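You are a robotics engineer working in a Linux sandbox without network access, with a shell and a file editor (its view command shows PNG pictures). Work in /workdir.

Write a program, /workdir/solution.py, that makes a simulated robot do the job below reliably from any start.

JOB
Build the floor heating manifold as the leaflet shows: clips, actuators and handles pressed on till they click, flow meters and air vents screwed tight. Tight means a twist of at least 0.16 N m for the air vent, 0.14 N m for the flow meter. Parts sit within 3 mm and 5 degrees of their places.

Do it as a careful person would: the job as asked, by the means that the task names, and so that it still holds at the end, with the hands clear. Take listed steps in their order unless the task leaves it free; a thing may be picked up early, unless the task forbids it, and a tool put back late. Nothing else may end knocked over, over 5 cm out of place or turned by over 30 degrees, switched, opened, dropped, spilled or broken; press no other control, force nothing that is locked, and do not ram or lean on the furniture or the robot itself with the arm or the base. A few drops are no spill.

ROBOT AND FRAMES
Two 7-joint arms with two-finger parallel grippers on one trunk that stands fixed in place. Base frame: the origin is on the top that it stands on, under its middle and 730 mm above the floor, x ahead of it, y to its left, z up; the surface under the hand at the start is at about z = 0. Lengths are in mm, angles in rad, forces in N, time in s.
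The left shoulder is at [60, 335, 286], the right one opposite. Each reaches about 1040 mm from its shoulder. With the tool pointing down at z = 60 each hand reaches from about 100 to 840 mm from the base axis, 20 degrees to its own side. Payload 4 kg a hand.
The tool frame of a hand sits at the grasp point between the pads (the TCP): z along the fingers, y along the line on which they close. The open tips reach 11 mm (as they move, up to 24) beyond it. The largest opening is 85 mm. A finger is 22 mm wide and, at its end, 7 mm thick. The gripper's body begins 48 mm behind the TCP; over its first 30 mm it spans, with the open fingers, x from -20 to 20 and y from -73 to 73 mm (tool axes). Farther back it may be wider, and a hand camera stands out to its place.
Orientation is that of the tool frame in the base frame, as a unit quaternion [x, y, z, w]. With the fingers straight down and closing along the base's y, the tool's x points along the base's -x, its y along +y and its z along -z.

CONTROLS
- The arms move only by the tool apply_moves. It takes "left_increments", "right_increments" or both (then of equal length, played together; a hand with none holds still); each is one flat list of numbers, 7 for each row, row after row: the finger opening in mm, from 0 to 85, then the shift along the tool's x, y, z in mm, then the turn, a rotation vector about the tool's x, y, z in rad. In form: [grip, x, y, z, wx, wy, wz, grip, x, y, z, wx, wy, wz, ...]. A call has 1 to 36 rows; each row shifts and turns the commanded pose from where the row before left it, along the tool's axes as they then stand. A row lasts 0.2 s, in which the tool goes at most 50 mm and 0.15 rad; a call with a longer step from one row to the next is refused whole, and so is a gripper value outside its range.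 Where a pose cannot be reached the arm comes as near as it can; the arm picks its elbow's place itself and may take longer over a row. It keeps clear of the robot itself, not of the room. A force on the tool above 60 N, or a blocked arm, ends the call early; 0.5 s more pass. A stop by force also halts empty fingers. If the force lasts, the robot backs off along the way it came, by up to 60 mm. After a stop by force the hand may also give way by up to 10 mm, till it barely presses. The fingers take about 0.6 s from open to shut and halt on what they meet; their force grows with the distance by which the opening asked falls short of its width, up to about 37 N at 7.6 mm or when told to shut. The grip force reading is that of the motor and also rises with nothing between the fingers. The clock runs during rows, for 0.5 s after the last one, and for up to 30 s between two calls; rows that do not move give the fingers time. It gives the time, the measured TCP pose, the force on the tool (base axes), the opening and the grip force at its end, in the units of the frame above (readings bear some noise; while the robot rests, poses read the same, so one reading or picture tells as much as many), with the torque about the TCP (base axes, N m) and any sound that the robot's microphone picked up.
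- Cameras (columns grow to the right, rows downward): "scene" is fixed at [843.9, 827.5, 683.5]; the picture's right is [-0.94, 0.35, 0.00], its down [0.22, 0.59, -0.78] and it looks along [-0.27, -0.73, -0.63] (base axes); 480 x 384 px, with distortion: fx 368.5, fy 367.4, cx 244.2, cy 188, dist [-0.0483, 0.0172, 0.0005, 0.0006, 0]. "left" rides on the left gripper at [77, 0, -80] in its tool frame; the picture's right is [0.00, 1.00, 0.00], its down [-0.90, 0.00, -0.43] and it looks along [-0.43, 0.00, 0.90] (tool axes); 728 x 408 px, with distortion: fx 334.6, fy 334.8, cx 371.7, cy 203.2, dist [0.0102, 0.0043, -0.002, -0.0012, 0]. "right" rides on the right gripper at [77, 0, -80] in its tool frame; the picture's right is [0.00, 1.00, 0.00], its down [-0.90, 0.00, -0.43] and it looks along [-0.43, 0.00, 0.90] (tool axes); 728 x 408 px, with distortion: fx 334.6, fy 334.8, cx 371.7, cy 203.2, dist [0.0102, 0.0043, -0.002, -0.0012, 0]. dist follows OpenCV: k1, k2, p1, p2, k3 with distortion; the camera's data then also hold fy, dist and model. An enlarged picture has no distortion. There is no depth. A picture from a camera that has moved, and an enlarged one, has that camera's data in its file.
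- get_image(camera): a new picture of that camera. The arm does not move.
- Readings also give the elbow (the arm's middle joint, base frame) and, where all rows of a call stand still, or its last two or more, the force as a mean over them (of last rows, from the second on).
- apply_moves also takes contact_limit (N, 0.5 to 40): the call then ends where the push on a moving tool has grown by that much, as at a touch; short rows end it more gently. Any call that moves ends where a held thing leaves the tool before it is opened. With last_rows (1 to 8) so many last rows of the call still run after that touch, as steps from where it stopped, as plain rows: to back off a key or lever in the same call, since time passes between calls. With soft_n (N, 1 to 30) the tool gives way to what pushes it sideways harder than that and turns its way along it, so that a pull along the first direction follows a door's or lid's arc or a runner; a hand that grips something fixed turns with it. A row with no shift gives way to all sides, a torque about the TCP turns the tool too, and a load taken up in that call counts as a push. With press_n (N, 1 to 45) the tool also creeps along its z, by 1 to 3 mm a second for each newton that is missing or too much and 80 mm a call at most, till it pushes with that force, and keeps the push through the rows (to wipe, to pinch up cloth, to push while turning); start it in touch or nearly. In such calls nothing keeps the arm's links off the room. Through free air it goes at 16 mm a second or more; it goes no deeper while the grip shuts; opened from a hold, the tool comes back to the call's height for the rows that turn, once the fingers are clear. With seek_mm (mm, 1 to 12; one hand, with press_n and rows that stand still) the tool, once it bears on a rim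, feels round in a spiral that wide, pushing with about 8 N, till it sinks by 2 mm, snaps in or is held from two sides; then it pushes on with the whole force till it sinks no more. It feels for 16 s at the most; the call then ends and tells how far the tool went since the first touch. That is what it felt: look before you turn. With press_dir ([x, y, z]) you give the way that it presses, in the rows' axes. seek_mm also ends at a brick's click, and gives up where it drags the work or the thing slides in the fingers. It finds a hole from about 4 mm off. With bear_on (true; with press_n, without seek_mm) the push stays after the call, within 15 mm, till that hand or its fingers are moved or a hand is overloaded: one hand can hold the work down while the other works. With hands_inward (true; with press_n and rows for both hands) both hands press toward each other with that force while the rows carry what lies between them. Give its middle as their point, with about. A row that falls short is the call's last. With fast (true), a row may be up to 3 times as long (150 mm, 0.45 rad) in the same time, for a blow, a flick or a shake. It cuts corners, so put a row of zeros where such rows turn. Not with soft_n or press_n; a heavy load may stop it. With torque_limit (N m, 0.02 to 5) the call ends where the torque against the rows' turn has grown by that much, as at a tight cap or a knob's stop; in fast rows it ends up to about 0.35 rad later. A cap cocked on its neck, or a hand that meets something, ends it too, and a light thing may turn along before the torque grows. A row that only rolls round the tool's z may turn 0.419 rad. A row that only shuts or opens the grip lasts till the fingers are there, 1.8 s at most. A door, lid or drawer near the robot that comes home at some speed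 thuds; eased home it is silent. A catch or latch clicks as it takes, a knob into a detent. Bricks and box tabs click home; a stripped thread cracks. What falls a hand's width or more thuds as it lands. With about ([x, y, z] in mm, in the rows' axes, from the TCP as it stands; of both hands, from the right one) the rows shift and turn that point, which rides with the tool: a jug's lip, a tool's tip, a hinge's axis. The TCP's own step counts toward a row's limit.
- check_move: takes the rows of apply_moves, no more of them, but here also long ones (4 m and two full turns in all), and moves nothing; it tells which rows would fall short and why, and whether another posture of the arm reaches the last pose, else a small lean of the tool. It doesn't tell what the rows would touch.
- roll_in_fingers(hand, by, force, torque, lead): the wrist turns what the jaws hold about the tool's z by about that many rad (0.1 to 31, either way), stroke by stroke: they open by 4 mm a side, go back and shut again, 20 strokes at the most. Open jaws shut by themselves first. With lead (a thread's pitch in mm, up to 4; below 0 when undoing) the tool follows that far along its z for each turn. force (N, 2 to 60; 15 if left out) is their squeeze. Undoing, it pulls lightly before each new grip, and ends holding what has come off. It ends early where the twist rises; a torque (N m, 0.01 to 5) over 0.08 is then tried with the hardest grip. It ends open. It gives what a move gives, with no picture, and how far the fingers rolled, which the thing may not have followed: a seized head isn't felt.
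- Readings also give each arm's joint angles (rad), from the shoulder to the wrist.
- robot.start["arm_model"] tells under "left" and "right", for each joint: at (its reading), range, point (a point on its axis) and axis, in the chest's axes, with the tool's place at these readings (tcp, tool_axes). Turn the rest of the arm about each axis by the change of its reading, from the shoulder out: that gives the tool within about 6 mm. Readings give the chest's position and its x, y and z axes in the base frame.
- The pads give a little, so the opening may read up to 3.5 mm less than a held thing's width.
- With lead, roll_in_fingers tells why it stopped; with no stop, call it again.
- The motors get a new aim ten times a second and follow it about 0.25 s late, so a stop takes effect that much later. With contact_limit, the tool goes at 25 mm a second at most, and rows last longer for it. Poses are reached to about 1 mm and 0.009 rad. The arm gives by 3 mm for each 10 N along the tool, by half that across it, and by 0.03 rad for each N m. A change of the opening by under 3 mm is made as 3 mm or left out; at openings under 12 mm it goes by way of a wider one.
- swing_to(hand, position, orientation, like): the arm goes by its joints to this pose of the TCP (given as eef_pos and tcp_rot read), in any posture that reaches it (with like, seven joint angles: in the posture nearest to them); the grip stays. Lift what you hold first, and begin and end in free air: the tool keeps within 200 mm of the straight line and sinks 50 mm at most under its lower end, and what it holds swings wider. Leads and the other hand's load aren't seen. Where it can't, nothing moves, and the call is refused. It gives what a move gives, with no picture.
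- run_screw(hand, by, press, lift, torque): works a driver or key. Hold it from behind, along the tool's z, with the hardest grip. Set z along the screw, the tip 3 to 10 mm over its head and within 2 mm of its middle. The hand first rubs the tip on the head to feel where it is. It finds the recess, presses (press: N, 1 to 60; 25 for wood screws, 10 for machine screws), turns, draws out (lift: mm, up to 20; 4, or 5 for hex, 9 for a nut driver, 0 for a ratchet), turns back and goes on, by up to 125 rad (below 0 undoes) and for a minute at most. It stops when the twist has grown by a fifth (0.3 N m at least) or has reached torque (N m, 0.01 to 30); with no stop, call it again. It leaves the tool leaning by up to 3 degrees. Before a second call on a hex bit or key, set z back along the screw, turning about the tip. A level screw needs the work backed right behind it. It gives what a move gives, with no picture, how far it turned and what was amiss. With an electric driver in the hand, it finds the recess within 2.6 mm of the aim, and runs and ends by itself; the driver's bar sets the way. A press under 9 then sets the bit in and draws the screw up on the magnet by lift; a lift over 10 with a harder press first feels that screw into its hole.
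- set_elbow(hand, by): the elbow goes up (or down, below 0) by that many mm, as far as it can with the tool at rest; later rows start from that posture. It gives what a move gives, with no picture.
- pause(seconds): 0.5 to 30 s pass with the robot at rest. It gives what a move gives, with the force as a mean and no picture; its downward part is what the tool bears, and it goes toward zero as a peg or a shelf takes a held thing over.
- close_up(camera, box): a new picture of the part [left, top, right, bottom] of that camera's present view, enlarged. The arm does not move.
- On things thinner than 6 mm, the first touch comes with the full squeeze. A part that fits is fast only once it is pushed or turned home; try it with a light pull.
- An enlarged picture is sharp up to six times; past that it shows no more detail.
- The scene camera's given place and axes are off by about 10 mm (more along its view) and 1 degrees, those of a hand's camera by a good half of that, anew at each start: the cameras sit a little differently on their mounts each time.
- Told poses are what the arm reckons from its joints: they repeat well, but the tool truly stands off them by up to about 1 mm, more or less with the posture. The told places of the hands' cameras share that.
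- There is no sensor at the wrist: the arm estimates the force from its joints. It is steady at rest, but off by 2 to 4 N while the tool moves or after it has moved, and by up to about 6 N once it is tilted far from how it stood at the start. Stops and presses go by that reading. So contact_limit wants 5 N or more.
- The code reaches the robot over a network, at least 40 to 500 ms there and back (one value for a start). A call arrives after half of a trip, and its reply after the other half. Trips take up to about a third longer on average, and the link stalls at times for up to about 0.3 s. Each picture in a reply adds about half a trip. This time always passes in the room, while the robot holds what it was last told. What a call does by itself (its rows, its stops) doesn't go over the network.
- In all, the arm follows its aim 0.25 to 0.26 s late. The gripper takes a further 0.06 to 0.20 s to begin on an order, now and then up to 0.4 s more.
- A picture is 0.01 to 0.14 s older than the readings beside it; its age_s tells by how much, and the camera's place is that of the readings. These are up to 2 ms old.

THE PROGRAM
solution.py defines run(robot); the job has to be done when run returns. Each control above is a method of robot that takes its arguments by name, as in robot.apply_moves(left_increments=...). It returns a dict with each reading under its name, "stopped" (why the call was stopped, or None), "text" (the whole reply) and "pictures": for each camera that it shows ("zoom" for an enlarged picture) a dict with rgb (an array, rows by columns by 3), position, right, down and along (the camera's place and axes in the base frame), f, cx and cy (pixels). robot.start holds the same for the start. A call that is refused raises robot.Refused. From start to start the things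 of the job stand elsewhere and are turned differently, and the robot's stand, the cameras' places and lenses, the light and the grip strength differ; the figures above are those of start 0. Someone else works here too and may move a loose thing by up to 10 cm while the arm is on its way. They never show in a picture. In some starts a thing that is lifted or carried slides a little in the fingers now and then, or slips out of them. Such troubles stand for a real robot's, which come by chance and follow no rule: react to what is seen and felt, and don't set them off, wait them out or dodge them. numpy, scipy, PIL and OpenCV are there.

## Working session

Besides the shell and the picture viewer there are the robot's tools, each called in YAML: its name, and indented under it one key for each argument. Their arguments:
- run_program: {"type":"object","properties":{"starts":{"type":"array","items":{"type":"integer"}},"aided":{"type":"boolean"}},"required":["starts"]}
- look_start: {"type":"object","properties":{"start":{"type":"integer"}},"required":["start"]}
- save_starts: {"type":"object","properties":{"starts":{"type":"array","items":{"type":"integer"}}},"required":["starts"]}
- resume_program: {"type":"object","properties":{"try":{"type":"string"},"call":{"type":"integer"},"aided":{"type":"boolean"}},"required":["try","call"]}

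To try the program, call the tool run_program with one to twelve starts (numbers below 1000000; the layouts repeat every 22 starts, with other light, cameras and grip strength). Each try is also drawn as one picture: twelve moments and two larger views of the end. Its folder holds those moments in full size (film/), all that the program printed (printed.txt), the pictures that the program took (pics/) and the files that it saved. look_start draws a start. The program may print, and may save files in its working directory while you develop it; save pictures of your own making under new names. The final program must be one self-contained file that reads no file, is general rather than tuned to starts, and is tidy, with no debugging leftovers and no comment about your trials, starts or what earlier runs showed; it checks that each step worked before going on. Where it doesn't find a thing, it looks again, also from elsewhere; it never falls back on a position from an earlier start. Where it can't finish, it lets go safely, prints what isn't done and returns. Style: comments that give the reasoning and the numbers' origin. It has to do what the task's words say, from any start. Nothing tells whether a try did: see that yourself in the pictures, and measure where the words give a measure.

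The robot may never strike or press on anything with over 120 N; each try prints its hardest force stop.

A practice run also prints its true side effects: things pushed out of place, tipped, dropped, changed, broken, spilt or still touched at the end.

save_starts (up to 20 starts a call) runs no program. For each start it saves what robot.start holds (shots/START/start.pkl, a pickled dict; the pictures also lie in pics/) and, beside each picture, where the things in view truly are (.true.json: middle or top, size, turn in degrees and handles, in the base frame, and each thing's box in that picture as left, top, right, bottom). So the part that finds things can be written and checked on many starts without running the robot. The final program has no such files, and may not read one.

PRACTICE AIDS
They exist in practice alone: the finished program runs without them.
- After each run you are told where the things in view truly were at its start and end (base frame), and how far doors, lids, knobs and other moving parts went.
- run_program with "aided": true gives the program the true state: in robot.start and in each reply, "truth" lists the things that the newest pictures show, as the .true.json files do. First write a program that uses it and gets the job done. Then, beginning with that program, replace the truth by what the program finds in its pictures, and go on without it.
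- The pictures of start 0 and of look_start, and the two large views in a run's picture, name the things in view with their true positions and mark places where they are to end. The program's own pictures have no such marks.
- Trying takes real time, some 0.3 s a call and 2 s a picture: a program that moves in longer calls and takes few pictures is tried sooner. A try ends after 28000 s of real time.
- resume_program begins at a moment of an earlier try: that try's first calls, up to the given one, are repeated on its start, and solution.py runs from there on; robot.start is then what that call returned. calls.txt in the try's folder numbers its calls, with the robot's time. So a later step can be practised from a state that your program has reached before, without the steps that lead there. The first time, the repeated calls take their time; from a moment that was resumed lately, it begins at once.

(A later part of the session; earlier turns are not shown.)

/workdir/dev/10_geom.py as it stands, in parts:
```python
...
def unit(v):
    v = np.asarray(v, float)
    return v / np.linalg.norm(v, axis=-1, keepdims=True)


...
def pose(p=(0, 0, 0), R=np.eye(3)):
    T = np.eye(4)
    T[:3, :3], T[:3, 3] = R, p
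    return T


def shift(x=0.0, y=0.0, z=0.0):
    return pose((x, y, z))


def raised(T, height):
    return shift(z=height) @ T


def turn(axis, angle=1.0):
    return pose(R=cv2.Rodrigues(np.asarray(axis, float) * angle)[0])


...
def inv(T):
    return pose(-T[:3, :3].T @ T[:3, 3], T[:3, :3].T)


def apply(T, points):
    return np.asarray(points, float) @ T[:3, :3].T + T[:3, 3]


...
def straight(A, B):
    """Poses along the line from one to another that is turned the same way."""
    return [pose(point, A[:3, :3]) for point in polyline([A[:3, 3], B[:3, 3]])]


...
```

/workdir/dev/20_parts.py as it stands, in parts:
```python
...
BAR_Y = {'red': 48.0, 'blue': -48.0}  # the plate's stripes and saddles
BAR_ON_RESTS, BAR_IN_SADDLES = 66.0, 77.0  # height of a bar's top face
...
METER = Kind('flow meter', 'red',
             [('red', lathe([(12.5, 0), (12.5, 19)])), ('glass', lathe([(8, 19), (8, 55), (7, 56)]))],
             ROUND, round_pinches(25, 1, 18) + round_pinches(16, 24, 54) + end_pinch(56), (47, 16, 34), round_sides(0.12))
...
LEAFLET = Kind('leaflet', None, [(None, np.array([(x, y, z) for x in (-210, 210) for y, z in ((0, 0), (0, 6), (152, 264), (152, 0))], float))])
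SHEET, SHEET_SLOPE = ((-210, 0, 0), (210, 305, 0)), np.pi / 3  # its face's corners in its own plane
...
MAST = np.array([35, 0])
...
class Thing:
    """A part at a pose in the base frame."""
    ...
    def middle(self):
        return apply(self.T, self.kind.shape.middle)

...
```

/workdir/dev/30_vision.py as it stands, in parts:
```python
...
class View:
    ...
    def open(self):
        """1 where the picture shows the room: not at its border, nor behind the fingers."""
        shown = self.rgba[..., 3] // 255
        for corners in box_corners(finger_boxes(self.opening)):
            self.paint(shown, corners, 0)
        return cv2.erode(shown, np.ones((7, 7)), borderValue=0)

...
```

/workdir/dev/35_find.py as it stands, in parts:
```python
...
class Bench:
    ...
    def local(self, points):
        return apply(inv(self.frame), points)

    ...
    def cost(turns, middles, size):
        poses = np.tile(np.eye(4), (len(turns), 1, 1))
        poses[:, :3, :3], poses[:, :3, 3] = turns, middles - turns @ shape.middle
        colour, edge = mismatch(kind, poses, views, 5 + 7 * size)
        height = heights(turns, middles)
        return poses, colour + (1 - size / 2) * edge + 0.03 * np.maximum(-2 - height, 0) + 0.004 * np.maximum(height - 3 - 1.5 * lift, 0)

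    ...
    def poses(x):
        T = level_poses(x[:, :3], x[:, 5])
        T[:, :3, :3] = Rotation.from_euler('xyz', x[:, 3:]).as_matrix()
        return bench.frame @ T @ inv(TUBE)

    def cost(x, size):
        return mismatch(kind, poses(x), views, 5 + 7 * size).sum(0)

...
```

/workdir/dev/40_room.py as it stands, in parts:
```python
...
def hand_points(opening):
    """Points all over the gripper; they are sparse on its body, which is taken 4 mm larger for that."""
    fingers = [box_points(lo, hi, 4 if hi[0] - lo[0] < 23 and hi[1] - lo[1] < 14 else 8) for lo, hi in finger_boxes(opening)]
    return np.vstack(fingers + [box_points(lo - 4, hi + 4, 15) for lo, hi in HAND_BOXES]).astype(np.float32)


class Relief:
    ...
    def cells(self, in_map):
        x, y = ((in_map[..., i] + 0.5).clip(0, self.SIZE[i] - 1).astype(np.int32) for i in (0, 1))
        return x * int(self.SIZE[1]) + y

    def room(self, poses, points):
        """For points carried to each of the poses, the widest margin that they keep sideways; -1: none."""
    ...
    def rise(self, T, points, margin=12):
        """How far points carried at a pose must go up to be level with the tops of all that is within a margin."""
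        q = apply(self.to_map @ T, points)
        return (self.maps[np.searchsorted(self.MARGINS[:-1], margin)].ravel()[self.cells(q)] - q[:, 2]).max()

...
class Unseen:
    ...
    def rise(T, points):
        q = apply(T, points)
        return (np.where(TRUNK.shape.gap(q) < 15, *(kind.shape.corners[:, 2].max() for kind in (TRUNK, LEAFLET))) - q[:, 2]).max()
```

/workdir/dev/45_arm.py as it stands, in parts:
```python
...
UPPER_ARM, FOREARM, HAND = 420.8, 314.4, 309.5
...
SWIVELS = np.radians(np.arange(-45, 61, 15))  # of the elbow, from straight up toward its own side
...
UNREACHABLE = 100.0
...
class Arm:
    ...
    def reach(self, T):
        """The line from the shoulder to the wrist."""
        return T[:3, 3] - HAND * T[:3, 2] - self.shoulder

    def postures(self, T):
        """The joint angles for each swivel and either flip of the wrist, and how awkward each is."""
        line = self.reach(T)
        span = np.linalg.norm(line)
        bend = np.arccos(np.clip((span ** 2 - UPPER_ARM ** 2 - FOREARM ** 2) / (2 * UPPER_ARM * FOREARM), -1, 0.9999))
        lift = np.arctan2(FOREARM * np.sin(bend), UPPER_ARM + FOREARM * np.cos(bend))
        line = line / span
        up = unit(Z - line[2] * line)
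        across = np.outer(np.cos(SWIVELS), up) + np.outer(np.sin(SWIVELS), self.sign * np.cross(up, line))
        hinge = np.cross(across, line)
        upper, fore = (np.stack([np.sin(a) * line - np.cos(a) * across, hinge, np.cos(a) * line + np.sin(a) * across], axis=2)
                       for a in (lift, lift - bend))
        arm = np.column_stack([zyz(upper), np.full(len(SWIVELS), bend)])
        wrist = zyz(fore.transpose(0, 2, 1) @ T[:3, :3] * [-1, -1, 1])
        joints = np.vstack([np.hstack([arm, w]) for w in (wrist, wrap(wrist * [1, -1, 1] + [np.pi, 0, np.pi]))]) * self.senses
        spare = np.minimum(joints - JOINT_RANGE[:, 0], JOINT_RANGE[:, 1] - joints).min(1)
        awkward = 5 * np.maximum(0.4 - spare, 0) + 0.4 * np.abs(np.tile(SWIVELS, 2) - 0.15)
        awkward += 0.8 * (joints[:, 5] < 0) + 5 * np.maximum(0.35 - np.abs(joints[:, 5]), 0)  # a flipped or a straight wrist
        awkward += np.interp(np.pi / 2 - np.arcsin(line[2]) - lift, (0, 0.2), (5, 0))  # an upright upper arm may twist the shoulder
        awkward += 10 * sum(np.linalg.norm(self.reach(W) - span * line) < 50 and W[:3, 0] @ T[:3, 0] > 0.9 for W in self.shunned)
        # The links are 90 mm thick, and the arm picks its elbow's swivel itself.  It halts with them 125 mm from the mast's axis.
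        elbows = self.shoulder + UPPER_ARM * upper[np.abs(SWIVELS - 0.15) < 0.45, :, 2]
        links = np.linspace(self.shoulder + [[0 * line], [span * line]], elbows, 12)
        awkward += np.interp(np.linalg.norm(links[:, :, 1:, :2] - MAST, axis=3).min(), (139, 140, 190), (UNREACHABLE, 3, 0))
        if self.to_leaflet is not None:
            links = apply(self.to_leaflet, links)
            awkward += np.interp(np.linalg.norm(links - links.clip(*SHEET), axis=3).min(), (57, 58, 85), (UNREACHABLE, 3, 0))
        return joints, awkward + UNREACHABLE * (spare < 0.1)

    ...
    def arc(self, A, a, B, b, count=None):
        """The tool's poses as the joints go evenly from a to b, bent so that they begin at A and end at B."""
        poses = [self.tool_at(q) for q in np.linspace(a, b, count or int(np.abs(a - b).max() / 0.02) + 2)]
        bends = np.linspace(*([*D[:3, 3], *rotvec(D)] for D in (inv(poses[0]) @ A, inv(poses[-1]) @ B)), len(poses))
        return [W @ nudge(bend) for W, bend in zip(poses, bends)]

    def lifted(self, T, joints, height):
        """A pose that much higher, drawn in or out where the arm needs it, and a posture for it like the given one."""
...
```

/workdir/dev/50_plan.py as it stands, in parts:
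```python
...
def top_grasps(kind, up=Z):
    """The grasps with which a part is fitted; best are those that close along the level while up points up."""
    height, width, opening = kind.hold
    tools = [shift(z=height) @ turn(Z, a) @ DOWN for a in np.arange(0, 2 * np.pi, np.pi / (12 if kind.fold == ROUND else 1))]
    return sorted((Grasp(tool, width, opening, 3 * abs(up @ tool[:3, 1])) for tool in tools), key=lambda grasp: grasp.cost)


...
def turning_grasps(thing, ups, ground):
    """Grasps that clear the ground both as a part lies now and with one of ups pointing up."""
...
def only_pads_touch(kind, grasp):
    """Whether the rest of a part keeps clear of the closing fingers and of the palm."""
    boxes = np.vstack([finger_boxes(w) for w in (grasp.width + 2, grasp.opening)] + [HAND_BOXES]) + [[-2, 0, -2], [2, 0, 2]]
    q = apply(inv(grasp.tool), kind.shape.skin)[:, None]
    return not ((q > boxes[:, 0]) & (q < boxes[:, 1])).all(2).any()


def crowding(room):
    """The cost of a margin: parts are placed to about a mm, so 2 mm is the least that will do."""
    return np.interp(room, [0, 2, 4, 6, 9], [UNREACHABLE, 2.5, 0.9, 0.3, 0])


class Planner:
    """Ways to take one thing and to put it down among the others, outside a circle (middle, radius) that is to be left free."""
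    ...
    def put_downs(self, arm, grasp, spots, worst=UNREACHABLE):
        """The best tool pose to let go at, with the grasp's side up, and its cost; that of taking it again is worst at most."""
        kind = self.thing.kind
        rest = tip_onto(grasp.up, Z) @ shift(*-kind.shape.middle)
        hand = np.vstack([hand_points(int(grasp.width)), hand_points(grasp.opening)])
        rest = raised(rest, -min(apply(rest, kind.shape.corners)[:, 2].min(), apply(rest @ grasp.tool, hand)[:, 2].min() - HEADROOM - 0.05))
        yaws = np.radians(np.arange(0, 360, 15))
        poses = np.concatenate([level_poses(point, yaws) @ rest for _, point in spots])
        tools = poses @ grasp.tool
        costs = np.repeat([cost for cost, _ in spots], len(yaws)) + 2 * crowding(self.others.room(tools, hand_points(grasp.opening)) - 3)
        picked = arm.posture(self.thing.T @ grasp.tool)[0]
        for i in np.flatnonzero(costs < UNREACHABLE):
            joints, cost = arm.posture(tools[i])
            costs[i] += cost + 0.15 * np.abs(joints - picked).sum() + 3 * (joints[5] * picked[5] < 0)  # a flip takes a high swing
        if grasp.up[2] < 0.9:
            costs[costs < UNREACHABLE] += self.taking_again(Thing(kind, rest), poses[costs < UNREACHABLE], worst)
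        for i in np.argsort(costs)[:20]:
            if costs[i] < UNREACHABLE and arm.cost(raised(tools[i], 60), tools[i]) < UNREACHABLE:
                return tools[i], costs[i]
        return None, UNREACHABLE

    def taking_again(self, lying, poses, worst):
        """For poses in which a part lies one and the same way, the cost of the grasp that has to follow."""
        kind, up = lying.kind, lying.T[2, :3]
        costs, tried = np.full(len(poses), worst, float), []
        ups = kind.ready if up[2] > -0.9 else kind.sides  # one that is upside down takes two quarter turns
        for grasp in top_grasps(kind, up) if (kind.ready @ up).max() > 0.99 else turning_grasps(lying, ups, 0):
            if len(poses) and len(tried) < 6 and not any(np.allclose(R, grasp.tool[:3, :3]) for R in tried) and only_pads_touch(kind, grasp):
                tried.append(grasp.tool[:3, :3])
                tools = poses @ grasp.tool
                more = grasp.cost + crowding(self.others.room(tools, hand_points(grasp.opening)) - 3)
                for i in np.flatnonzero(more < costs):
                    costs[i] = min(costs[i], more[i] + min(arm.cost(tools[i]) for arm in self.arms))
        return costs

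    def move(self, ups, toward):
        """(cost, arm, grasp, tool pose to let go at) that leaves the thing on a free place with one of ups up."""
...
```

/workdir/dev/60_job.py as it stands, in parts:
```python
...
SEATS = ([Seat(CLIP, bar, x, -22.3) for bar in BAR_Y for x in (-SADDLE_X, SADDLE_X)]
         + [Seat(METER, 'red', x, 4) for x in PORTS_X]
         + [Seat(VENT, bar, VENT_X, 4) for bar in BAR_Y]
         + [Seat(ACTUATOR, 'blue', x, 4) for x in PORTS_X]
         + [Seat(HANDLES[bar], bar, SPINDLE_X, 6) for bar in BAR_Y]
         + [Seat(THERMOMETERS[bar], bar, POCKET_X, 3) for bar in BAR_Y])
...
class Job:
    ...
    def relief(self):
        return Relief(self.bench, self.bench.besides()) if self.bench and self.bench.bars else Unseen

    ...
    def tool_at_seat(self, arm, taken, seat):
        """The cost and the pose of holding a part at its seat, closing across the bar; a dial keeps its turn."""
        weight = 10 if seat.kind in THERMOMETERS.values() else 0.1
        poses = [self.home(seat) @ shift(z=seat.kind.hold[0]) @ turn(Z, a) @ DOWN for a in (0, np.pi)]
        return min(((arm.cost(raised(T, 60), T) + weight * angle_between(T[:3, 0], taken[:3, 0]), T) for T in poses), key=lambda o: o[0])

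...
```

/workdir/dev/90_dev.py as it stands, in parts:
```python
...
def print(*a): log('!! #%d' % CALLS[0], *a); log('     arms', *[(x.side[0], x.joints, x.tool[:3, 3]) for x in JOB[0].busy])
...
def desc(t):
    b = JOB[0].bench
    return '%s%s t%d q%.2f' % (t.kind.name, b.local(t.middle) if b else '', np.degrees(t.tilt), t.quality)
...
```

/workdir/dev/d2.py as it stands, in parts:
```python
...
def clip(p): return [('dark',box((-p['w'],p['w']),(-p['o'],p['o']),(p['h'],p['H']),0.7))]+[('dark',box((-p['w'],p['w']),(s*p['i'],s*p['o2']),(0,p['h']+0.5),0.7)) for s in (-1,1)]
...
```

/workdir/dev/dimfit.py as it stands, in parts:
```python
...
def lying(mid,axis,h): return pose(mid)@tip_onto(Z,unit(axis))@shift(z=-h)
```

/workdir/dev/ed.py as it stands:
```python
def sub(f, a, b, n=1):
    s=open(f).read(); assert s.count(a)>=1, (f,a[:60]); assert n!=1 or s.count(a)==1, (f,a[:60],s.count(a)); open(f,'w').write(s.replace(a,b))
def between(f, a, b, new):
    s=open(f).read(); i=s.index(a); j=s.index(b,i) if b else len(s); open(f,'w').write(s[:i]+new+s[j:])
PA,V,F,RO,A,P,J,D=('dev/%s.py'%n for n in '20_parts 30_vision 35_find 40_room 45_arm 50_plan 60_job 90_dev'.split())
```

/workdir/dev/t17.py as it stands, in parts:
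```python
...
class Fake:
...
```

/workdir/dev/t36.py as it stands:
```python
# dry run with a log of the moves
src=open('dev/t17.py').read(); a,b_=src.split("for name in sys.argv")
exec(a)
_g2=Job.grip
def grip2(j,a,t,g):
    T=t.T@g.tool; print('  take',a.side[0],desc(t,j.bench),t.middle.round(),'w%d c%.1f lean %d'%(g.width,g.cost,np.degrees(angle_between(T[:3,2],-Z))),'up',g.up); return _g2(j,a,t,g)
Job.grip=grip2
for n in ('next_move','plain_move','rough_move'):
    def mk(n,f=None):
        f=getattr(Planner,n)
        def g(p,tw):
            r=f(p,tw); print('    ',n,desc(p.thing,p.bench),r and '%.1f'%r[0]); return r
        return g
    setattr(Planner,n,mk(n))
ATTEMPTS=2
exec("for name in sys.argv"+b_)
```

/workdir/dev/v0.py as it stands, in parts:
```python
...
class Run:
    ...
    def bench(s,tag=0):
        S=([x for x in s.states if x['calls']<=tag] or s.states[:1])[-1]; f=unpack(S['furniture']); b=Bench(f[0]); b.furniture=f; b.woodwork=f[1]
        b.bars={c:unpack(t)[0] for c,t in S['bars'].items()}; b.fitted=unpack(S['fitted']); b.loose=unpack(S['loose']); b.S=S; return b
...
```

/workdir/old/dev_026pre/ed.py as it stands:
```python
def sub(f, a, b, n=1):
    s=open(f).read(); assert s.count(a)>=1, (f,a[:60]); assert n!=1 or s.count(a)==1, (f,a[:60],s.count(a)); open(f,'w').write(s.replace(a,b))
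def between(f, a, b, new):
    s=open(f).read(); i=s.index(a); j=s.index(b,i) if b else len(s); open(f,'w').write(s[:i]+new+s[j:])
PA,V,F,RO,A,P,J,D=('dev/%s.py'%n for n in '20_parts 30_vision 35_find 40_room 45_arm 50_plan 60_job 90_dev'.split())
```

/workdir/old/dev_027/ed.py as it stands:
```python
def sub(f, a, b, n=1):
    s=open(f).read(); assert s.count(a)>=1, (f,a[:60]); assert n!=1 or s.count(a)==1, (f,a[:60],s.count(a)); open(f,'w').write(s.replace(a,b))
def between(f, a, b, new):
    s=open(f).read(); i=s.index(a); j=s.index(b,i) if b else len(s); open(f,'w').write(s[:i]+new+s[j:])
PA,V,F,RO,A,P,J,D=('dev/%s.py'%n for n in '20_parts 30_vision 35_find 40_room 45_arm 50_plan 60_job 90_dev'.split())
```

```bash
cd /workdir && cat > dev/t37.py <<'EOF'
src=open('dev/t17.py').read(); a,b_=src.split("for name in sys.argv")
exec(a)
def setup(name):
    r=Run(name); b=r.bench(0); f=Fake(); j=f.job=Job(f); j.bench=b
    for a in j.arms: a.to_leaflet=inv(b.furniture[-1].T@turn(X,SHEET_SLOPE))
    return r,b,j
EOF
cat > /tmp/t.py <<'EOF'
exec(open('dev/t37.py').read())
r,b,j=setup('027_start28')
print([ (desc(t,b),t.middle.round()) for t in b.loose if t.middle[0]>750])
t=max(b.loose,key=lambda t:t.middle[0]); print(t.T)
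p=Planner(b,j.arms,t); L=j.arms[0]
gs=turning_grasps(t,np.vstack([METER.ready,METER.sides]),0); print(len(gs))
rows=[]
for g in gs:
    T=t.T@g.tool; rows.append((np.linalg.norm(L.reach(T)),g.width,g.cost,L.cost(T),L.cost(raised(T,60),T),*T[:3,2],only_pads_touch(METER,g)))
rows=np.array(sorted(rows)); print(rows[:400:12])
r,b,j=setup('027_start22')
for c,y in BAR_Y.items(): b.bars[c].T=b.frame@shift(0,y,BAR_IN_SADDLES)
for s in SEATS:
    print(s,[round(j.tool_at_seat(a,a.aim,s)[0],1) for a in j.arms])
EOF
OMP_NUM_THREADS=1 python3 /tmp/t.py
```

```text
[('flow meter[ 440.  -230.9    9.2] t94 q0.66', array([914., 229.,   9.])), ('flow meter[ 381.5 -136.3   26.3] t96 q0.65', array([805., 254.,  26.])), ('red thermometer[ 314.1 -189.3   36.2] t0 q0.56', array([795., 169.,  36.]))]
[[  0.02  -0.96   0.29 905.63]
 [ -0.07  -0.29  -0.96 255.91]
 [  1.    -0.    -0.07  11.25]
 [  0.     0.     0.     1.  ]]
1019
[[629.76  56.     4.19 100.04 100.04   0.82   0.28  -0.5    1.  ]
 [688.55  56.     3.17 100.04 100.04   0.6    0.24  -0.76   1.  ]
 [729.72  56.     3.05 100.99 101.44   0.46   0.2   -0.86   1.  ]
 [760.94  25.     5.12 202.15 202.15   0.27  -0.02  -0.96   1.  ]
 [771.69  25.     3.77 202.15 202.15   0.25   0.07  -0.97   1.  ]
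 [776.64  56.     3.32 202.15 202.15   0.31   0.16  -0.94   1.  ]
 [785.39  25.     2.88 202.15 202.15   0.22   0.15  -0.96   1.  ]
 [790.96  56.     3.56 202.15 202.15   0.23   0.14  -0.96   1.  ]
 [794.19  25.     3.99 202.15 202.15   0.23  -0.78  -0.57   1.  ]
 [795.74  25.     3.77 202.15 202.15   0.25  -0.83  -0.5    1.  ]
 [796.37  25.     2.9  202.15 202.15   0.18  -0.62  -0.77   1.  ]
 [797.14  16.     4.34 202.15 202.15   0.25  -0.83  -0.5    0.  ]
 [797.96  56.     3.26 202.15 202.15   0.23   0.14  -0.96   1.  ]
 [798.95  16.     3.92 202.15 202.15   0.2   -0.68  -0.71   1.  ]
 [800.18  25.     1.97 202.15 202.15   0.16  -0.55  -0.82   1.  ]
 [801.62  56.     3.69 202.15 202.15   0.23   0.14  -0.96   1.  ]
 [803.84  25.     3.39 202.15 202.15   0.14  -0.48  -0.87   1.  ]
 [805.59  25.     3.49 202.15 202.15   0.14  -0.48  -0.87   1.  ]
 [808.92  16.     3.11 202.15 202.15   0.14  -0.48  -0.87   0.  ]
 [810.74  25.     2.35 202.15 202.15   0.12  -0.4   -0.91   1.  ]
 [811.87  25.     2.24 202.15 202.15   0.12  -0.4   -0.91   1.  ]
 [815.67  16.     3.12 202.15 202.15   0.12  -0.4   -0.91   0.  ]
 [816.83  16.     3.05 202.15 202.15   0.12  -0.4   -0.91   1.  ]
 [819.    25.     2.99 202.15 202.15   0.1   -0.33  -0.94   1.  ]
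 [821.32  16.     3.82 202.15 202.15   0.1   -0.33  -0.94   0.  ]
 [823.66  25.     3.7  202.15 202.15   0.07  -0.25  -0.97   1.  ]
 [824.97  16.     2.35 202.15 202.15   0.1   -0.33  -0.94   1.  ]
 [827.31  25.     2.47 202.15 202.15   0.07  -0.25  -0.97   1.  ]
 [831.28  16.     2.75 202.15 202.15   0.07  -0.25  -0.97   0.  ]
 [832.62  25.     2.07 202.15 202.15   0.05  -0.17  -0.98   1.  ]
 [833.99  16.     1.42 202.15 202.15   0.07  -0.25  -0.97   1.  ]
 [836.58  25.     2.29 202.15 202.15   0.05  -0.17  -0.98   1.  ]
 [838.1   16.     2.62 202.15 202.15   0.07  -0.25  -0.97   1.  ]
 [841.08  16.     3.4  202.15 202.15   0.05  -0.17  -0.98   0.  ]]
clip at -110 mm on the flow bar [np.float64(0.2), np.float64(0.2)]
clip at 110 mm on the flow bar [np.float64(0.2), np.float64(0.2)]
clip at -110 mm on the return bar [np.float64(0.2), np.float64(0.2)]
clip at 110 mm on the return bar [np.float64(0.2), np.float64(0.3)]
flow meter at 75 mm on the flow bar [np.float64(0.2), np.float64(0.2)]
flow meter at 25 mm on the flow bar [np.float64(0.2), np.float64(0.2)]
flow meter at -25 mm on the flow bar [np.float64(0.2), np.float64(0.2)]
flow meter at -75 mm on the flow bar [np.float64(0.2), np.float64(0.2)]
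air vent at 145 mm on the flow bar [np.float64(0.2), np.float64(0.2)]
air vent at 145 mm on the return bar [np.float64(0.2), np.float64(2.8)]
actuator at 75 mm on the return bar [np.float64(0.2), np.float64(0.2)]
actuator at 25 mm on the return bar [np.float64(0.2), np.float64(0.2)]
actuator at -25 mm on the return bar [np.float64(0.2), np.float64(0.2)]
actuator at -75 mm on the return bar [np.float64(0.2), np.float64(0.2)]
red handle at -193 mm on the flow bar [np.float64(0.2), np.float64(0.2)]
blue handle at -193 mm on the return bar [np.float64(0.2), np.float64(0.2)]
red thermometer at -143 mm on the flow bar [np.float64(15.7), np.float64(15.7)]
blue thermometer at -143 mm on the return bar [np.float64(15.7), np.float64(15.7)]
```

```bash
cd /workdir && cat > /tmp/t.py <<'EOF'
exec(open('dev/t37.py').read())
r,b,j=setup('027_start28')
t=max(b.loose,key=lambda t:t.middle[0]); L=j.arms[0]
lf=b.furniture[-1]; print('leaflet corners',apply(lf.T,LEAFLET.shape.corners).round(), b.local(lf.T[:3,3]))
gs=turning_grasps(t,np.vstack([METER.ready,METER.sides]),0)
seen=set()
for g in sorted(gs,key=lambda g:np.linalg.norm(L.reach(t.T@g.tool))):
    T=t.T@g.tool; k=g.tool[:3,:3].tobytes()
    if k in seen or np.linalg.norm(L.reach(T))>735: continue
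    seen.add(k)
    line=L.reach(T); span=np.linalg.norm(line)
    bend = np.arccos(np.clip((span ** 2 - UPPER_ARM ** 2 - FOREARM ** 2) / (2 * UPPER_ARM * FOREARM), -1, 0.9999))
    lift = np.arctan2(FOREARM * np.sin(bend), UPPER_ARM + FOREARM * np.cos(bend))
    line=line/span; up = unit(Z - line[2] * line)
    across = np.outer(np.cos(SWIVELS), up) + np.outer(np.sin(SWIVELS), L.sign * np.cross(up, line))
    el=L.shoulder+UPPER_ARM*(np.cos(lift)*line+np.sin(lift)*across)
    links=apply(L.to_leaflet,np.linspace(L.shoulder+[[0*line],[span*line]],el,12))
    d=np.linalg.norm(links-links.clip(*SHEET),axis=3)
    print(round(span),g.width,'%.1f'%g.cost,T[:3,2],'camera x',T[:3,0],'upper',d[:,0].min(0).round(),'fore',d[:,1].min(0).round())
EOF
OMP_NUM_THREADS=1 python3 /tmp/t.py; ls runs/027_start28 runs/027_start28/film; cat runs/027_start28/printed.txt | tail -5; ls runs | grep -i "start6\|start28"
```

```text
leaflet corners [[218. 102.   0.]
 [218. 102.   6.]
 [105. 204. 264.]
 [105. 204.   0.]
 [500. 414.   0.]
 [500. 414.   6.]
 [387. 516. 264.]
 [387. 516.   0.]] [ 68.68 182.14   0.  ]
630 56 4.2 [ 0.82  0.28 -0.5 ] camera x [0.5  0.08 0.86] upper [41. 49. 55. 58. 59. 57. 47. 36.] fore [298. 303. 300. 287. 266. 239. 207. 172.]
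640 56 3.9 [ 0.77  0.27 -0.57] camera x [0.57 0.11 0.82] upper [43. 52. 57. 60. 61. 59. 50. 39.] fore [300. 304. 300. 287. 267. 241. 211. 179.]
653 56 3.7 [ 0.72  0.26 -0.64] camera x [0.63 0.13 0.76] upper [45. 53. 58. 61. 62. 60. 52. 41.] fore [301. 303. 298. 286. 267. 243. 215. 185.]
669 56 3.8 [ 0.66  0.25 -0.71] camera x [0.69 0.15 0.71] upper [46. 53. 58. 61. 61. 60. 52. 42.] fore [299. 300. 294. 283. 265. 243. 218. 192.]
684 56 3.9 [ 0.6   0.24 -0.76] camera x [0.75 0.17 0.64] upper [45. 52. 56. 59. 60. 58. 52. 42.] fore [295. 295. 290. 279. 263. 244. 222. 199.]
684 56 3.9 [ 0.6   0.24 -0.76] camera x [-0.75 -0.17 -0.64] upper [45. 52. 56. 59. 60. 58. 52. 42.] fore [295. 295. 290. 279. 263. 244. 222. 199.]
704 56 4.0 [ 0.53  0.22 -0.82] camera x [0.8  0.19 0.57] upper [43. 48. 52. 54. 55. 54. 48. 40.] fore [285. 285. 280. 271. 258. 243. 226. 208.]
704 56 4.0 [ 0.53  0.22 -0.82] camera x [-0.8  -0.19 -0.57] upper [43. 48. 52. 54. 55. 54. 48. 40.] fore [285. 285. 280. 271. 258. 243. 226. 208.]
726 56 3.3 [ 0.46  0.2  -0.86] camera x [0.84 0.21 0.5 ] upper [38. 41. 43. 44. 45. 42. 39. 34.] fore [263. 262. 259. 254. 247. 239. 230. 220.]
726 56 3.3 [ 0.46  0.2  -0.86] camera x [-0.84 -0.21 -0.5 ] upper [38. 41. 43. 44. 45. 42. 39. 34.] fore [263. 262. 259. 254. 247. 239. 230. 220.]
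runs/027_start28:
calls.txt
film
film.png
fits.pkl
log.txt
pics
printed.txt
solution.py
states.txt
views.pkl

runs/027_start28/film:
00_0s.png
01_26s.png
02_44s.png
03_72s.png
04_97s.png
05_152s.png
06_183s.png
07_225s.png
08_268s.png
09_336s.png
10_394s.png
11_454s.png
009_start6
019_start6
025_start6
026_start6
027_start28
028_start6
```

```bash
cd /workdir && cat > /tmp/t.py <<'EOF'
src=open('dev/t17.py').read(); a,b_=src.split("for name in sys.argv")
exec(a)
_sp=Job.shift_part
def sp(j,t,tw):
    if t.tilt<0.05:
        p=Planner(j.bench,j.arms,t); print(desc(t,j.bench),[desc(o,j.bench) for o in j.bench.loose if np.linalg.norm(o.middle-t.middle)<120])
        for g in top_grasps(t.kind):
            T=t.T@g.tool; print(T[:3,0],[a.cost(raised(T,60),T) for a in j.arms],p.others.room(T,hand_points(48)),p.all.room(T,hand_points(64)),p.all.room(T,hand_points(58)),only_pads_touch(t.kind,g))
        sys.exit()
    return _sp(j,t,tw)
Job.shift_part=sp
exec("for name in sys.argv"+b_)
EOF
OMP_NUM_THREADS=1 python3 /tmp/t.py 027_start22
```

```text
clip[-360. -120.   29.] t0 q0.55 ['blue handle[-360.4 -228.3   23. ] t93 q0.76', 'red handle[-270.6 -125.7   23.5] t90 q0.71', 'actuator[-291.2  -30.4   40. ] t0 q0.70', 'clip[-466.6 -170.5   20.2] t159 q0.66', 'actuator[-380.4  -40.2   40. ] t0 q0.55', 'clip[-360. -120.   29.] t0 q0.55']
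[ 0.5  -0.87 -0.  ] [np.float64(103.38125266078602), np.float64(0.04471975511965977)] [-1] [-1] [-1] True
[-0.5   0.87  0.  ] [np.float64(103.38125266078602), np.float64(0.04471975511965977)] [-1] [-1] [-1] True
```

```bash
cd /workdir && cat > /tmp/e.py <<'EOF'
exec(open('dev/ed.py').read())
sub(P,"""        if grasp.up[2] < 0.9:
            costs[costs < UNREACHABLE] += self.taking""","""        costs[costs < UNREACHABLE] += self.taking""")
sub(P,"""                for i in np.flatnonzero(more < costs):
                    costs[i] = min(costs[i], more[i] + min(arm.cost(tools[i]) for arm in self.arms))
""","""                for i in np.flatnonzero(more < costs):  # from straight above, every spot is within reach
                    costs[i] = min(costs[i], more[i] + (0 if up[2] > 0.9 else min(arm.cost(tools[i]) for arm in self.arms)))
""")
sub(A,"np.abs(SWIVELS - 0.15) < 0.45, :, 2]","np.abs(SWIVELS - 0.25) < 0.3, :, 2]")
sub(A,"links[:, :, 1:, :2] - MAST","links[..., :2] - MAST")
sub(A,"(57, 58, 85)","(56, 57, 85)")
EOF
python3 /tmp/e.py; export OMP_NUM_THREADS=1 && (timeout 560 python3 dev/t36.py 027_start28  > /tmp/a.txt 2>&1 & timeout 560 python3 dev/t17.py 027_start22 > /tmp/b.txt 2>&1; wait; cat /tmp/a.txt | cut -c1-200 | tail -n +17;  cat /tmp/b.txt | cut -c1-200 | head -50); ls shots | head -30
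```

```text
  take l flow meter[340.  60.  43.] t0 q0.55 [637. 364.  43.] w16 c0.3 lean 0 up None
     next_move flow meter[ 440.  -230.9    9.2] t94 q0.66 15.6
  take l flow meter[ 440.  -230.9    9.2] t94 q0.66 [914. 229.   9.] w56 c5.7 lean 40 up [ 0.7   0.7  -0.12]
     next_move flow meter[340.   60.   26.3] t96 q0.55 6.6
  take l flow meter[340.   60.   26.3] t96 q0.55 [637. 364.  26.] w16 c2.9 lean 40 up [0. 0. 1.]
  take l flow meter[340.  60.  43.] t0 q0.55 [637. 364.  43.] w16 c0.0 lean 0 up None
     next_move flow meter[ 381.5 -136.3   26.3] t96 q0.65 9.0
  take l flow meter[ 381.5 -136.3   26.3] t96 q0.65 [805. 254.  26.] w56 c2.6 lean 21 up [ 0.96 -0.26 -0.12]
     next_move flow meter[340.   60.   26.3] t96 q0.55 6.2
  take l flow meter[340.   60.   26.3] t96 q0.55 [637. 364.  26.] w16 c2.9 lean 39 up [0. 0. 1.]
  take l flow meter[340.  60.  43.] t0 q0.55 [637. 364.  43.] w16 c0.0 lean 0 up None
     next_move flow meter[ 126.  -256.3   11.3] t96 q0.54 9.3
  take r flow meter[ 126.  -256.3   11.3] t96 q0.54 [710. -11.  11.] w25 c3.0 lean 17 up [ 0.96  0.26 -0.12]
     next_move flow meter[  -0.  -180.    26.3] t96 q0.55 6.9
  take r flow meter[  -0.  -180.    26.3] t96 q0.55 [567. -46.  26.] w16 c3.4 lean 29 up [0. 0. 1.]
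  take r flow meter[   0. -180.   43.] t0 q0.55 [567. -46.  43.] w16 c0.0 lean 0 up None
     next_move air vent[375.2 -54.   30. ] t89 q0.68 4.3
  take l air vent[375.2 -54.   30. ] t89 q0.68 [743. 308.  30.] w30 c1.0 lean 45 up [0. 0. 1.]
  take l air vent[340.  60.  40.] t0 q0.55 [637. 364.  40.] w30 c0.3 lean 0 up None
     next_move air vent[259.7  -0.3  30. ] t89 q0.55 2.7
  take l air vent[259.7  -0.3  30. ] t89 q0.55 [623. 264.  30.] w30 c0.6 lean 0 up [1. 0. 0.]
     next_move air vent[260.   0.  30.] t90 q0.55 2.4
  take l air vent[260.   0.  30.] t90 q0.55 [623. 265.  30.] w30 c1.0 lean 45 up [0. 0. 1.]
  take l air vent[260.   0.  40.] t0 q0.55 [623. 265.  40.] w30 c0.3 lean 0 up None
     next_move actuator[-413.   -35.2   34. ] t90 q0.73 5.0
  take l actuator[-413.   -35.2   34. ] t90 q0.73 [ 173. -236.   34.] w38 c1.0 lean 54 up [0. 0. 1.]
     next_move actuator[-380.  -40.   40.] t0 q0.55 3.1
  take l actuator[-380.  -40.   40.] t0 q0.55 [ 199. -216.   40.] w38 c0.6 lean 29 up [0. 0. 1.]
     next_move actuator[-380.  -40.   40.] t0 q0.55 3.1
  take l actuator[-380.  -40.   40.] t0 q0.55 [ 199. -216.   40.] w38 c0.6 lean 29 up [0. 0. 1.]
     next_move actuator[-380.  -40.   40.] t0 q0.55 3.2
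  take l actuator[-380.  -40.   40.] t0 q0.55 [ 199. -216.   40.] w38 c0.6 lean 29 up [0. 0. 1.]
     next_move actuator[-380.  -40.   40.] t0 q0.55 3.1
  take l actuator[-380.  -40.   40.] t0 q0.55 [ 199. -216.   40.] w38 c0.6 lean 29 up [0. 0. 1.]
     next_move actuator[-380.  -40.   40.] t0 q0.55 3.2
  take l actuator[-380.  -40.   40.] t0 q0.55 [ 199. -216.   40.] w38 c0.6 lean 29 up [0. 0. 1.]
     next_move actuator[-380.  -40.   40.] t0 q0.55 3.2
  take l actuator[-380.  -40.   40.] t0 q0.55 [ 199. -216.   40.] w38 c0.6 lean 29 up [0. 0. 1.]
     next_move actuator[-380.  -40.   40.] t0 q0.55 3.2
  take l actuator[-380.  -40.   40.] t0 q0.55 [ 199. -216.   40.] w38 c0.6 lean 29 up [0. 0. 1.]
     next_move actuator[-380.  -40.   40.] t0 q0.55 3.2
  take l actuator[-380.  -40.   40.] t0 q0.55 [ 199. -216.   40.] w38 c0.6 lean 29 up [0. 0. 1.]
     next_move actuator[-380.  -40.   40.] t0 q0.55 3.2
  take l actuator[-380.  -40.   40.] t0 q0.55 [ 199. -216.   40.] w38 c0.6 lean 29 up [0. 0. 1.]
     next_move actuator[-380.  -40.   40.] t0 q0.55 3.1
  take l actuator[-380.  -40.   40.] t0 q0.55 [ 199. -216.   40.] w38 c0.6 lean 29 up [0. 0. 1.]
     next_move actuator[-380.  -40.   40.] t0 q0.55 3.1
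  take l actuator[-380.  -40.   40.] t0 q0.55 [ 199. -216.   40.] w38 c0.6 lean 29 up [0. 0. 1.]
     next_move actuator[-380.  -40.   40.] t0 q0.55 3.2
  take l actuator[-380.  -40.   40.] t0 q0.55 [ 199. -216.   40.] w38 c0.6 lean 29 up [0. 0. 1.]
     next_move actuator[-380.  -40.   40.] t0 q0.55 3.1
  take l actuator[-380.  -40.   40.] t0 q0.55 [ 199. -216.   40.] w38 c0.6 lean 30 up [0. 0. 1.]
     next_move actuator[-380.  -40.   40.] t0 q0.55 3.1
  take l actuator[-380.  -40.   40.] t0 q0.55 [ 199. -216.   40.] w38 c0.6 lean 29 up [0. 0. 1.]
     next_move actuator[-380.  -40.   40.] t0 q0.55 3.1
  take l actuator[-380.  -40.   40.] t0 q0.55 [ 199. -216.   40.] w38 c0.6 lean 29 up [0. 0. 1.]
     next_move actuator[-380.  -40.   40.] t0 q0.55 3.1
  take l actuator[-380.  -40.   40.] t0 q0.55 [ 199. -216.   40.] w38 c0.6 lean 29 up [0. 0. 1.]
     next_move actuator[-380.  -40.   40.] t0 q0.55 3.1
  take l actuator[-380.  -40.   40.] t0 q0.55 [ 199. -216.   40.] w38 c0.6 lean 29 up [0. 0. 1.]
     next_move actuator[-380.  -40.   40.] t0 q0.55 3.2
  take l actuator[-380.  -40.   40.] t0 q0.55 [ 199. -216.   40.] w38 c0.6 lean 29 up [0. 0. 1.]
no actuator could be stood up actuator at 75 mm on the return bar
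027_start28 rows 4156 loaded 1633 z pct [ 44.  55.  81. 123. 138.] over manifold 338 off mat 26 low ok 43 43 swings 0 awk 2.7 200s
027_start22 rows 4630 loaded 1810 z pct [ 45.  63.  98. 127. 150.] over manifold 556 off mat 74 low ok 38 38 swings 0 awk 1.2 118s
0
1
10
11
12
13
14
15
16
17
18
19
2
3
4
5
6
7
8
9
```

```bash
cd /workdir && cat > /tmp/e.py <<'EOF'
exec(open('dev/ed.py').read())
between(P,"        costs[costs < UNREACHABLE] += self.taking","    def taking_again","""        best = None, UNREACHABLE
        for group in np.array_split(np.argsort(costs), len(spots)):
            if costs[group[0]] < best[1]:
                for i, cost in zip(group, costs[group] + self.taking_again(Thing(kind, rest), poses[group], worst)):
                    if cost < best[1] and arm.cost(raised(tools[i], 60), tools[i]) < UNREACHABLE:
                        best = tools[i], cost
        return best

""")
sub(P,"""                for i in np.flatnonzero(more < costs):  # from straight above, every spot is within reach
                    costs[i] = min(costs[i], more[i] + (0 if up[2] > 0.9 else min(arm.cost(tools[i]) for arm in self.arms)))
""","""                for i in np.flatnonzero(more < costs):
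                    costs[i] = min(costs[i], more[i] + min(arm.cost(tools[i]) for arm in self.arms))
""")
EOF
python3 /tmp/e.py; sed -n '/def put_downs/,/def move/p' dev/50_plan.py
```

```text
    def put_downs(self, arm, grasp, spots, worst=UNREACHABLE):
        """The best tool pose to let go at, with the grasp's side up, and its cost; that of taking it again is worst at most."""
        kind = self.thing.kind
        rest = tip_onto(grasp.up, Z) @ shift(*-kind.shape.middle)
        hand = np.vstack([hand_points(int(grasp.width)), hand_points(grasp.opening)])
        rest = raised(rest, -min(apply(rest, kind.shape.corners)[:, 2].min(), apply(rest @ grasp.tool, hand)[:, 2].min() - HEADROOM - 0.05))
        yaws = np.radians(np.arange(0, 360, 15))
        poses = np.concatenate([level_poses(point, yaws) @ rest for _, point in spots])
        tools = poses @ grasp.tool
        costs = np.repeat([cost for cost, _ in spots], len(yaws)) + 2 * crowding(self.others.room(tools, hand_points(grasp.opening)) - 3)
        picked = arm.posture(self.thing.T @ grasp.tool)[0]
        for i in np.flatnonzero(costs < UNREACHABLE):
            joints, cost = arm.posture(tools[i])
            costs[i] += cost + 0.15 * np.abs(joints - picked).sum() + 3 * (joints[5] * picked[5] < 0)  # a flip takes a high swing
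        best = None, UNREACHABLE
        for group in np.array_split(np.argsort(costs), len(spots)):
            if costs[group[0]] < best[1]:
                for i, cost in zip(group, costs[group] + self.taking_again(Thing(kind, rest), poses[group], worst)):
                    if cost < best[1] and arm.cost(raised(tools[i], 60), tools[i]) < UNREACHABLE:
                        best = tools[i], cost
        return best

    def taking_again(self, lying, poses, worst):
        """For poses in which a part lies one and the same way, the cost of the grasp that has to follow."""
        kind, up = lying.kind, lying.T[2, :3]
        costs, tried = np.full(len(poses), worst, float), []
        ups = kind.ready if up[2] > -0.9 else kind.sides  # one that is upside down takes two quarter turns
        for grasp in top_grasps(kind, up) if (kind.ready @ up).max() > 0.99 else turning_grasps(lying, ups, 0):
            if len(poses) and len(tried) < 6 and not any(np.allclose(R, grasp.tool[:3, :3]) for R in tried) and only_pads_touch(kind, grasp):
                tried.append(grasp.tool[:3, :3])
                tools = poses @ grasp.tool
                more = grasp.cost + crowding(self.others.room(tools, hand_points(grasp.opening)) - 3)
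                for i in np.flatnonzero(more < costs):
                    costs[i] = min(costs[i], more[i] + min(arm.cost(tools[i]) for arm in self.arms))
        return costs

    def move(self, ups, toward):
```

```bash
cd /workdir && cat > /tmp/e.py <<'EOF'
exec(open('dev/ed.py').read())
between(P,"        best = None, UNREACHABLE\n","    def move(self","""        best, grasps = (None, UNREACHABLE), next_grasps(Thing(kind, rest))
        for i in np.argsort(costs):
            if costs[i] < best[1]:
                cost = costs[i] + min(self.taking_again(poses[i], grasps), worst)
                if cost < best[1] and arm.cost(raised(tools[i], 60), tools[i]) < UNREACHABLE:
                    best = tools[i], cost
        return best

    def taking_again(self, T, grasps):
        \"\"\"The cost of the best of some grasps, with the thing at a pose.\"\"\"
        best = UNREACHABLE
        for grasp in grasps:
            cost = grasp.cost + crowding(self.others.room(T @ grasp.tool, hand_points(grasp.opening))[0] - 3) if grasp.cost < best else best
            if cost < best:
                best = min(best, cost + min(arm.cost(T @ grasp.tool) for arm in self.arms))
        return best

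""")
sub(P,"""def crowding(room):""","""def next_grasps(lying):
    \"\"\"The best few unlike grasps with which to go on from the way that a part rests.\"\"\"
    kind, up, found = lying.kind, lying.T[2, :3], []
    ups = kind.ready if up[2] > -0.9 else kind.sides  # one that is upside down takes two quarter turns
    for grasp in top_grasps(kind, up) if (kind.ready @ up).max() > 0.99 else turning_grasps(lying, ups, 0):
        if len(found) < 6 and not any(np.allclose(g.tool[:3, :3], grasp.tool[:3, :3]) for g in found) and only_pads_touch(kind, grasp):
            found.append(grasp)
    return found


def crowding(room):""")
EOF
python3 /tmp/e.py; export OMP_NUM_THREADS=1 && (timeout 560 python3 dev/t36.py 027_start28  > /tmp/a.txt 2>&1 & timeout 560 python3 dev/t17.py 027_start22 027_start26 > /tmp/b.txt 2>&1; wait; cat /tmp/a.txt | cut -c1-200 | grep -v "^     " | tail -n +24;  cat /tmp/b.txt | cut -c1-200 | head -50)
```

```text
  take l air vent[259.7  -0.3  30. ] t89 q0.55 [623. 264.  30.] w30 c0.6 lean 0 up [1. 0. 0.]
  take l air vent[260.   0.  30.] t90 q0.55 [623. 265.  30.] w30 c1.0 lean 45 up [0. 0. 1.]
  take l air vent[260.   0.  40.] t0 q0.55 [623. 265.  40.] w30 c0.3 lean 0 up None
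  take r actuator[-277.9  -48.    34. ] t90 q0.75 [ 277. -150.   34.] w38 c1.0 lean 55 up [0. 0. 1.]
  take r actuator[-200. -140.   40.] t0 q0.55 [ 397. -160.   40.] w38 c0.3 lean 0 up None
actuator at 25 mm on the return bar: there is no free way
actuator at 25 mm on the return bar: there is no free way
actuator at 25 mm on the return bar: gave up actuator at 25 mm on the return bar
027_start28 rows 3439 loaded 1312 z pct [ 47.  62.  95. 127. 138.] over manifold 366 off mat 26 low ok 26 26 swings 0 awk 2.7 94s
027_start22 rows 4627 loaded 1806 z pct [ 45.  63.  98. 127. 150.] over manifold 555 off mat 74 low ok 38 38 swings 0 awk 1.2 118s
027_start26 rows 4834 loaded 1859 z pct [ 46.  66. 101. 128. 150.] over manifold 559 off mat 21 low ok 39 39 swings 0 awk 1.4 118s
```

```bash
cd /workdir && tail -12 /tmp/a.txt | cut -c1-200; cat > /tmp/t.py <<'EOF'
src=open('dev/t17.py').read(); a,b_=src.split("for name in sys.argv")
exec(a)
_hw=Arm.high_way
def hw(s,relief,T,goal):
    try: return _hw(s,relief,T,goal)
    except Stuck:
        import traceback; print([f.name for f in traceback.extract_stack()][-7:])
        pickle.dump((s.side,s.aim,s.joints,s.grip,T,goal,[(t.kind.name,t.T) for t in relief.bench.loose]),open('/tmp/hw.pkl','wb'))
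        print(s.side,s.aim.round(2),s.joints,T.round(2),goal,s.load)
        points=s.points
        start = raised(s.aim, depth + 14) if (depth := relief.rise(s.aim, points)) > -3 else s.aim
        most = max(-12, *(relief.rise(W, points) + 3 for W in (start, T))); print(depth,most)
        for more in (-np.inf, 8, 40, 90, 160, 250):
            level = max(start[2, 3], T[2, 3]) + more
            (A, a), (B, b) = (s.lifted(W, q, level - W[2, 3]) for W, q in ((start, s.joints), (T, goal)))
            legs = [straight(start, A), s.arc(A, a, B, b), straight(B, T)]
            for leg in legs:
                r=[relief.rise(W, points) for W in leg]; k=np.argmax(r); q=apply(leg[k],points); h=relief.maps[-1].ravel()[relief.cells(apply(relief.to_map,q))]-q[:,2]
                print(more,len(leg),k,'%.0f'%max(r),leg[k][:3,3].round(),q[h.argmax()].round(),points[h.argmax()])
        sys.exit()
Arm.high_way=hw
exec("for name in sys.argv"+b_)
EOF
OMP_NUM_THREADS=1 python3 /tmp/t.py 027_start28
```

```text
     next_move air vent[259.7  -0.3  30. ] t89 q0.55 2.7
  take l air vent[259.7  -0.3  30. ] t89 q0.55 [623. 264.  30.] w30 c0.6 lean 0 up [1. 0. 0.]
     next_move air vent[260.   0.  30.] t90 q0.55 2.5
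  take l air vent[260.   0.  30.] t90 q0.55 [623. 265.  30.] w30 c1.0 lean 45 up [0. 0. 1.]
  take l air vent[260.   0.  40.] t0 q0.55 [623. 265.  40.] w30 c0.3 lean 0 up None
     next_move actuator[-277.9  -48.    34. ] t90 q0.75 5.5
  take r actuator[-277.9  -48.    34. ] t90 q0.75 [ 277. -150.   34.] w38 c1.0 lean 55 up [0. 0. 1.]
  take r actuator[-200. -140.   40.] t0 q0.55 [ 397. -160.   40.] w38 c0.3 lean 0 up None
actuator at 25 mm on the return bar: there is no free way
actuator at 25 mm on the return bar: there is no free way
actuator at 25 mm on the return bar: gave up actuator at 25 mm on the return bar
027_start28 rows 3439 loaded 1312 z pct [ 47.  62.  95. 127. 138.] over manifold 366 off mat 26 low ok 26 26 swings 0 awk 2.7 94s
['persist', '<lambda>', 'fetch', 'inspect', 'views_of', 'fly', 'hw']
right [[  0.87  -0.5    0.04 181.24]
 [ -0.49  -0.85   0.2  -40.26]
 [ -0.07  -0.19  -0.98 237.05]
 [  0.     0.     0.     1.  ]] [-0.45  0.19 -1.76  2.15  0.23  0.84 -1.96] [[   0.     -1.      0.04  119.88]
 [  -0.98    0.      0.2  -109.64]
 [  -0.2    -0.04   -0.98  276.24]
 [   0.      0.      0.      1.  ]] [-2.47  0.34  2.74  2.22 -0.22  1.05 -2.55] None
-166.7916529089638 -12
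-inf 2 0 -167 [181. -40. 237.] [170. -80. 218.] [11.   42.5  11.04]
-inf 226 200 316 [ -25. -114.  250.] [ 15. -54. 284.] [-14.   -74.5  -22.96]
-inf 2 0 -250 [ 120. -110.  276.] [ 163. -118.  265.] [ 11.   -42.5   11.04]
8 11 0 -167 [181. -40. 237.] [170. -80. 218.] [11.   42.5  11.04]
8 249 218 -2 [  10. -183.  251.] [  53. -275.  332.] [105.  26. -72.]
8 18 5 -1 [ 105. -164.  282.] [  77. -281.  331.] [105.  26. -72.]
40 17 0 -167 [181. -40. 237.] [170. -80. 218.] [11.   42.5  11.04]
40 250 184 -122 [-130. -257.  220.] [-187. -192.  252.] [-24. -77. -44.]
40 13 12 -250 [ 120. -110.  276.] [ 163. -118.  265.] [ 11.   -42.5   11.04]
90 27 0 -167 [181. -40. 237.] [170. -80. 218.] [11.   42.5  11.04]
90 251 228 233 [  -8. -103.  346.] [ 34. -59. 367.] [-11.   -62.5  -10.96]
90 20 19 -250 [ 120. -110.  276.] [ 163. -118.  265.] [ 11.   -42.5   11.04]
160 41 0 -167 [181. -40. 237.] [170. -80. 218.] [11.   42.5  11.04]
160 246 223 204 [-17. -94. 401.] [ 18. -55. 396.] [-11.   -49.5   11.04]
160 34 33 -250 [ 120. -110.  276.] [ 163. -118.  265.] [ 11.   -42.5   11.04]
250 59 0 -167 [181. -40. 237.] [170. -80. 218.] [11.   42.5  11.04]
250 249 230 91 [ -3. -93. 513.] [ 32. -60. 509.] [-11.   -46.    11.04]
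250 52 51 -250 [ 120. -110.  276.] [ 163. -118.  265.] [ 11.   -42.5   11.04]
```

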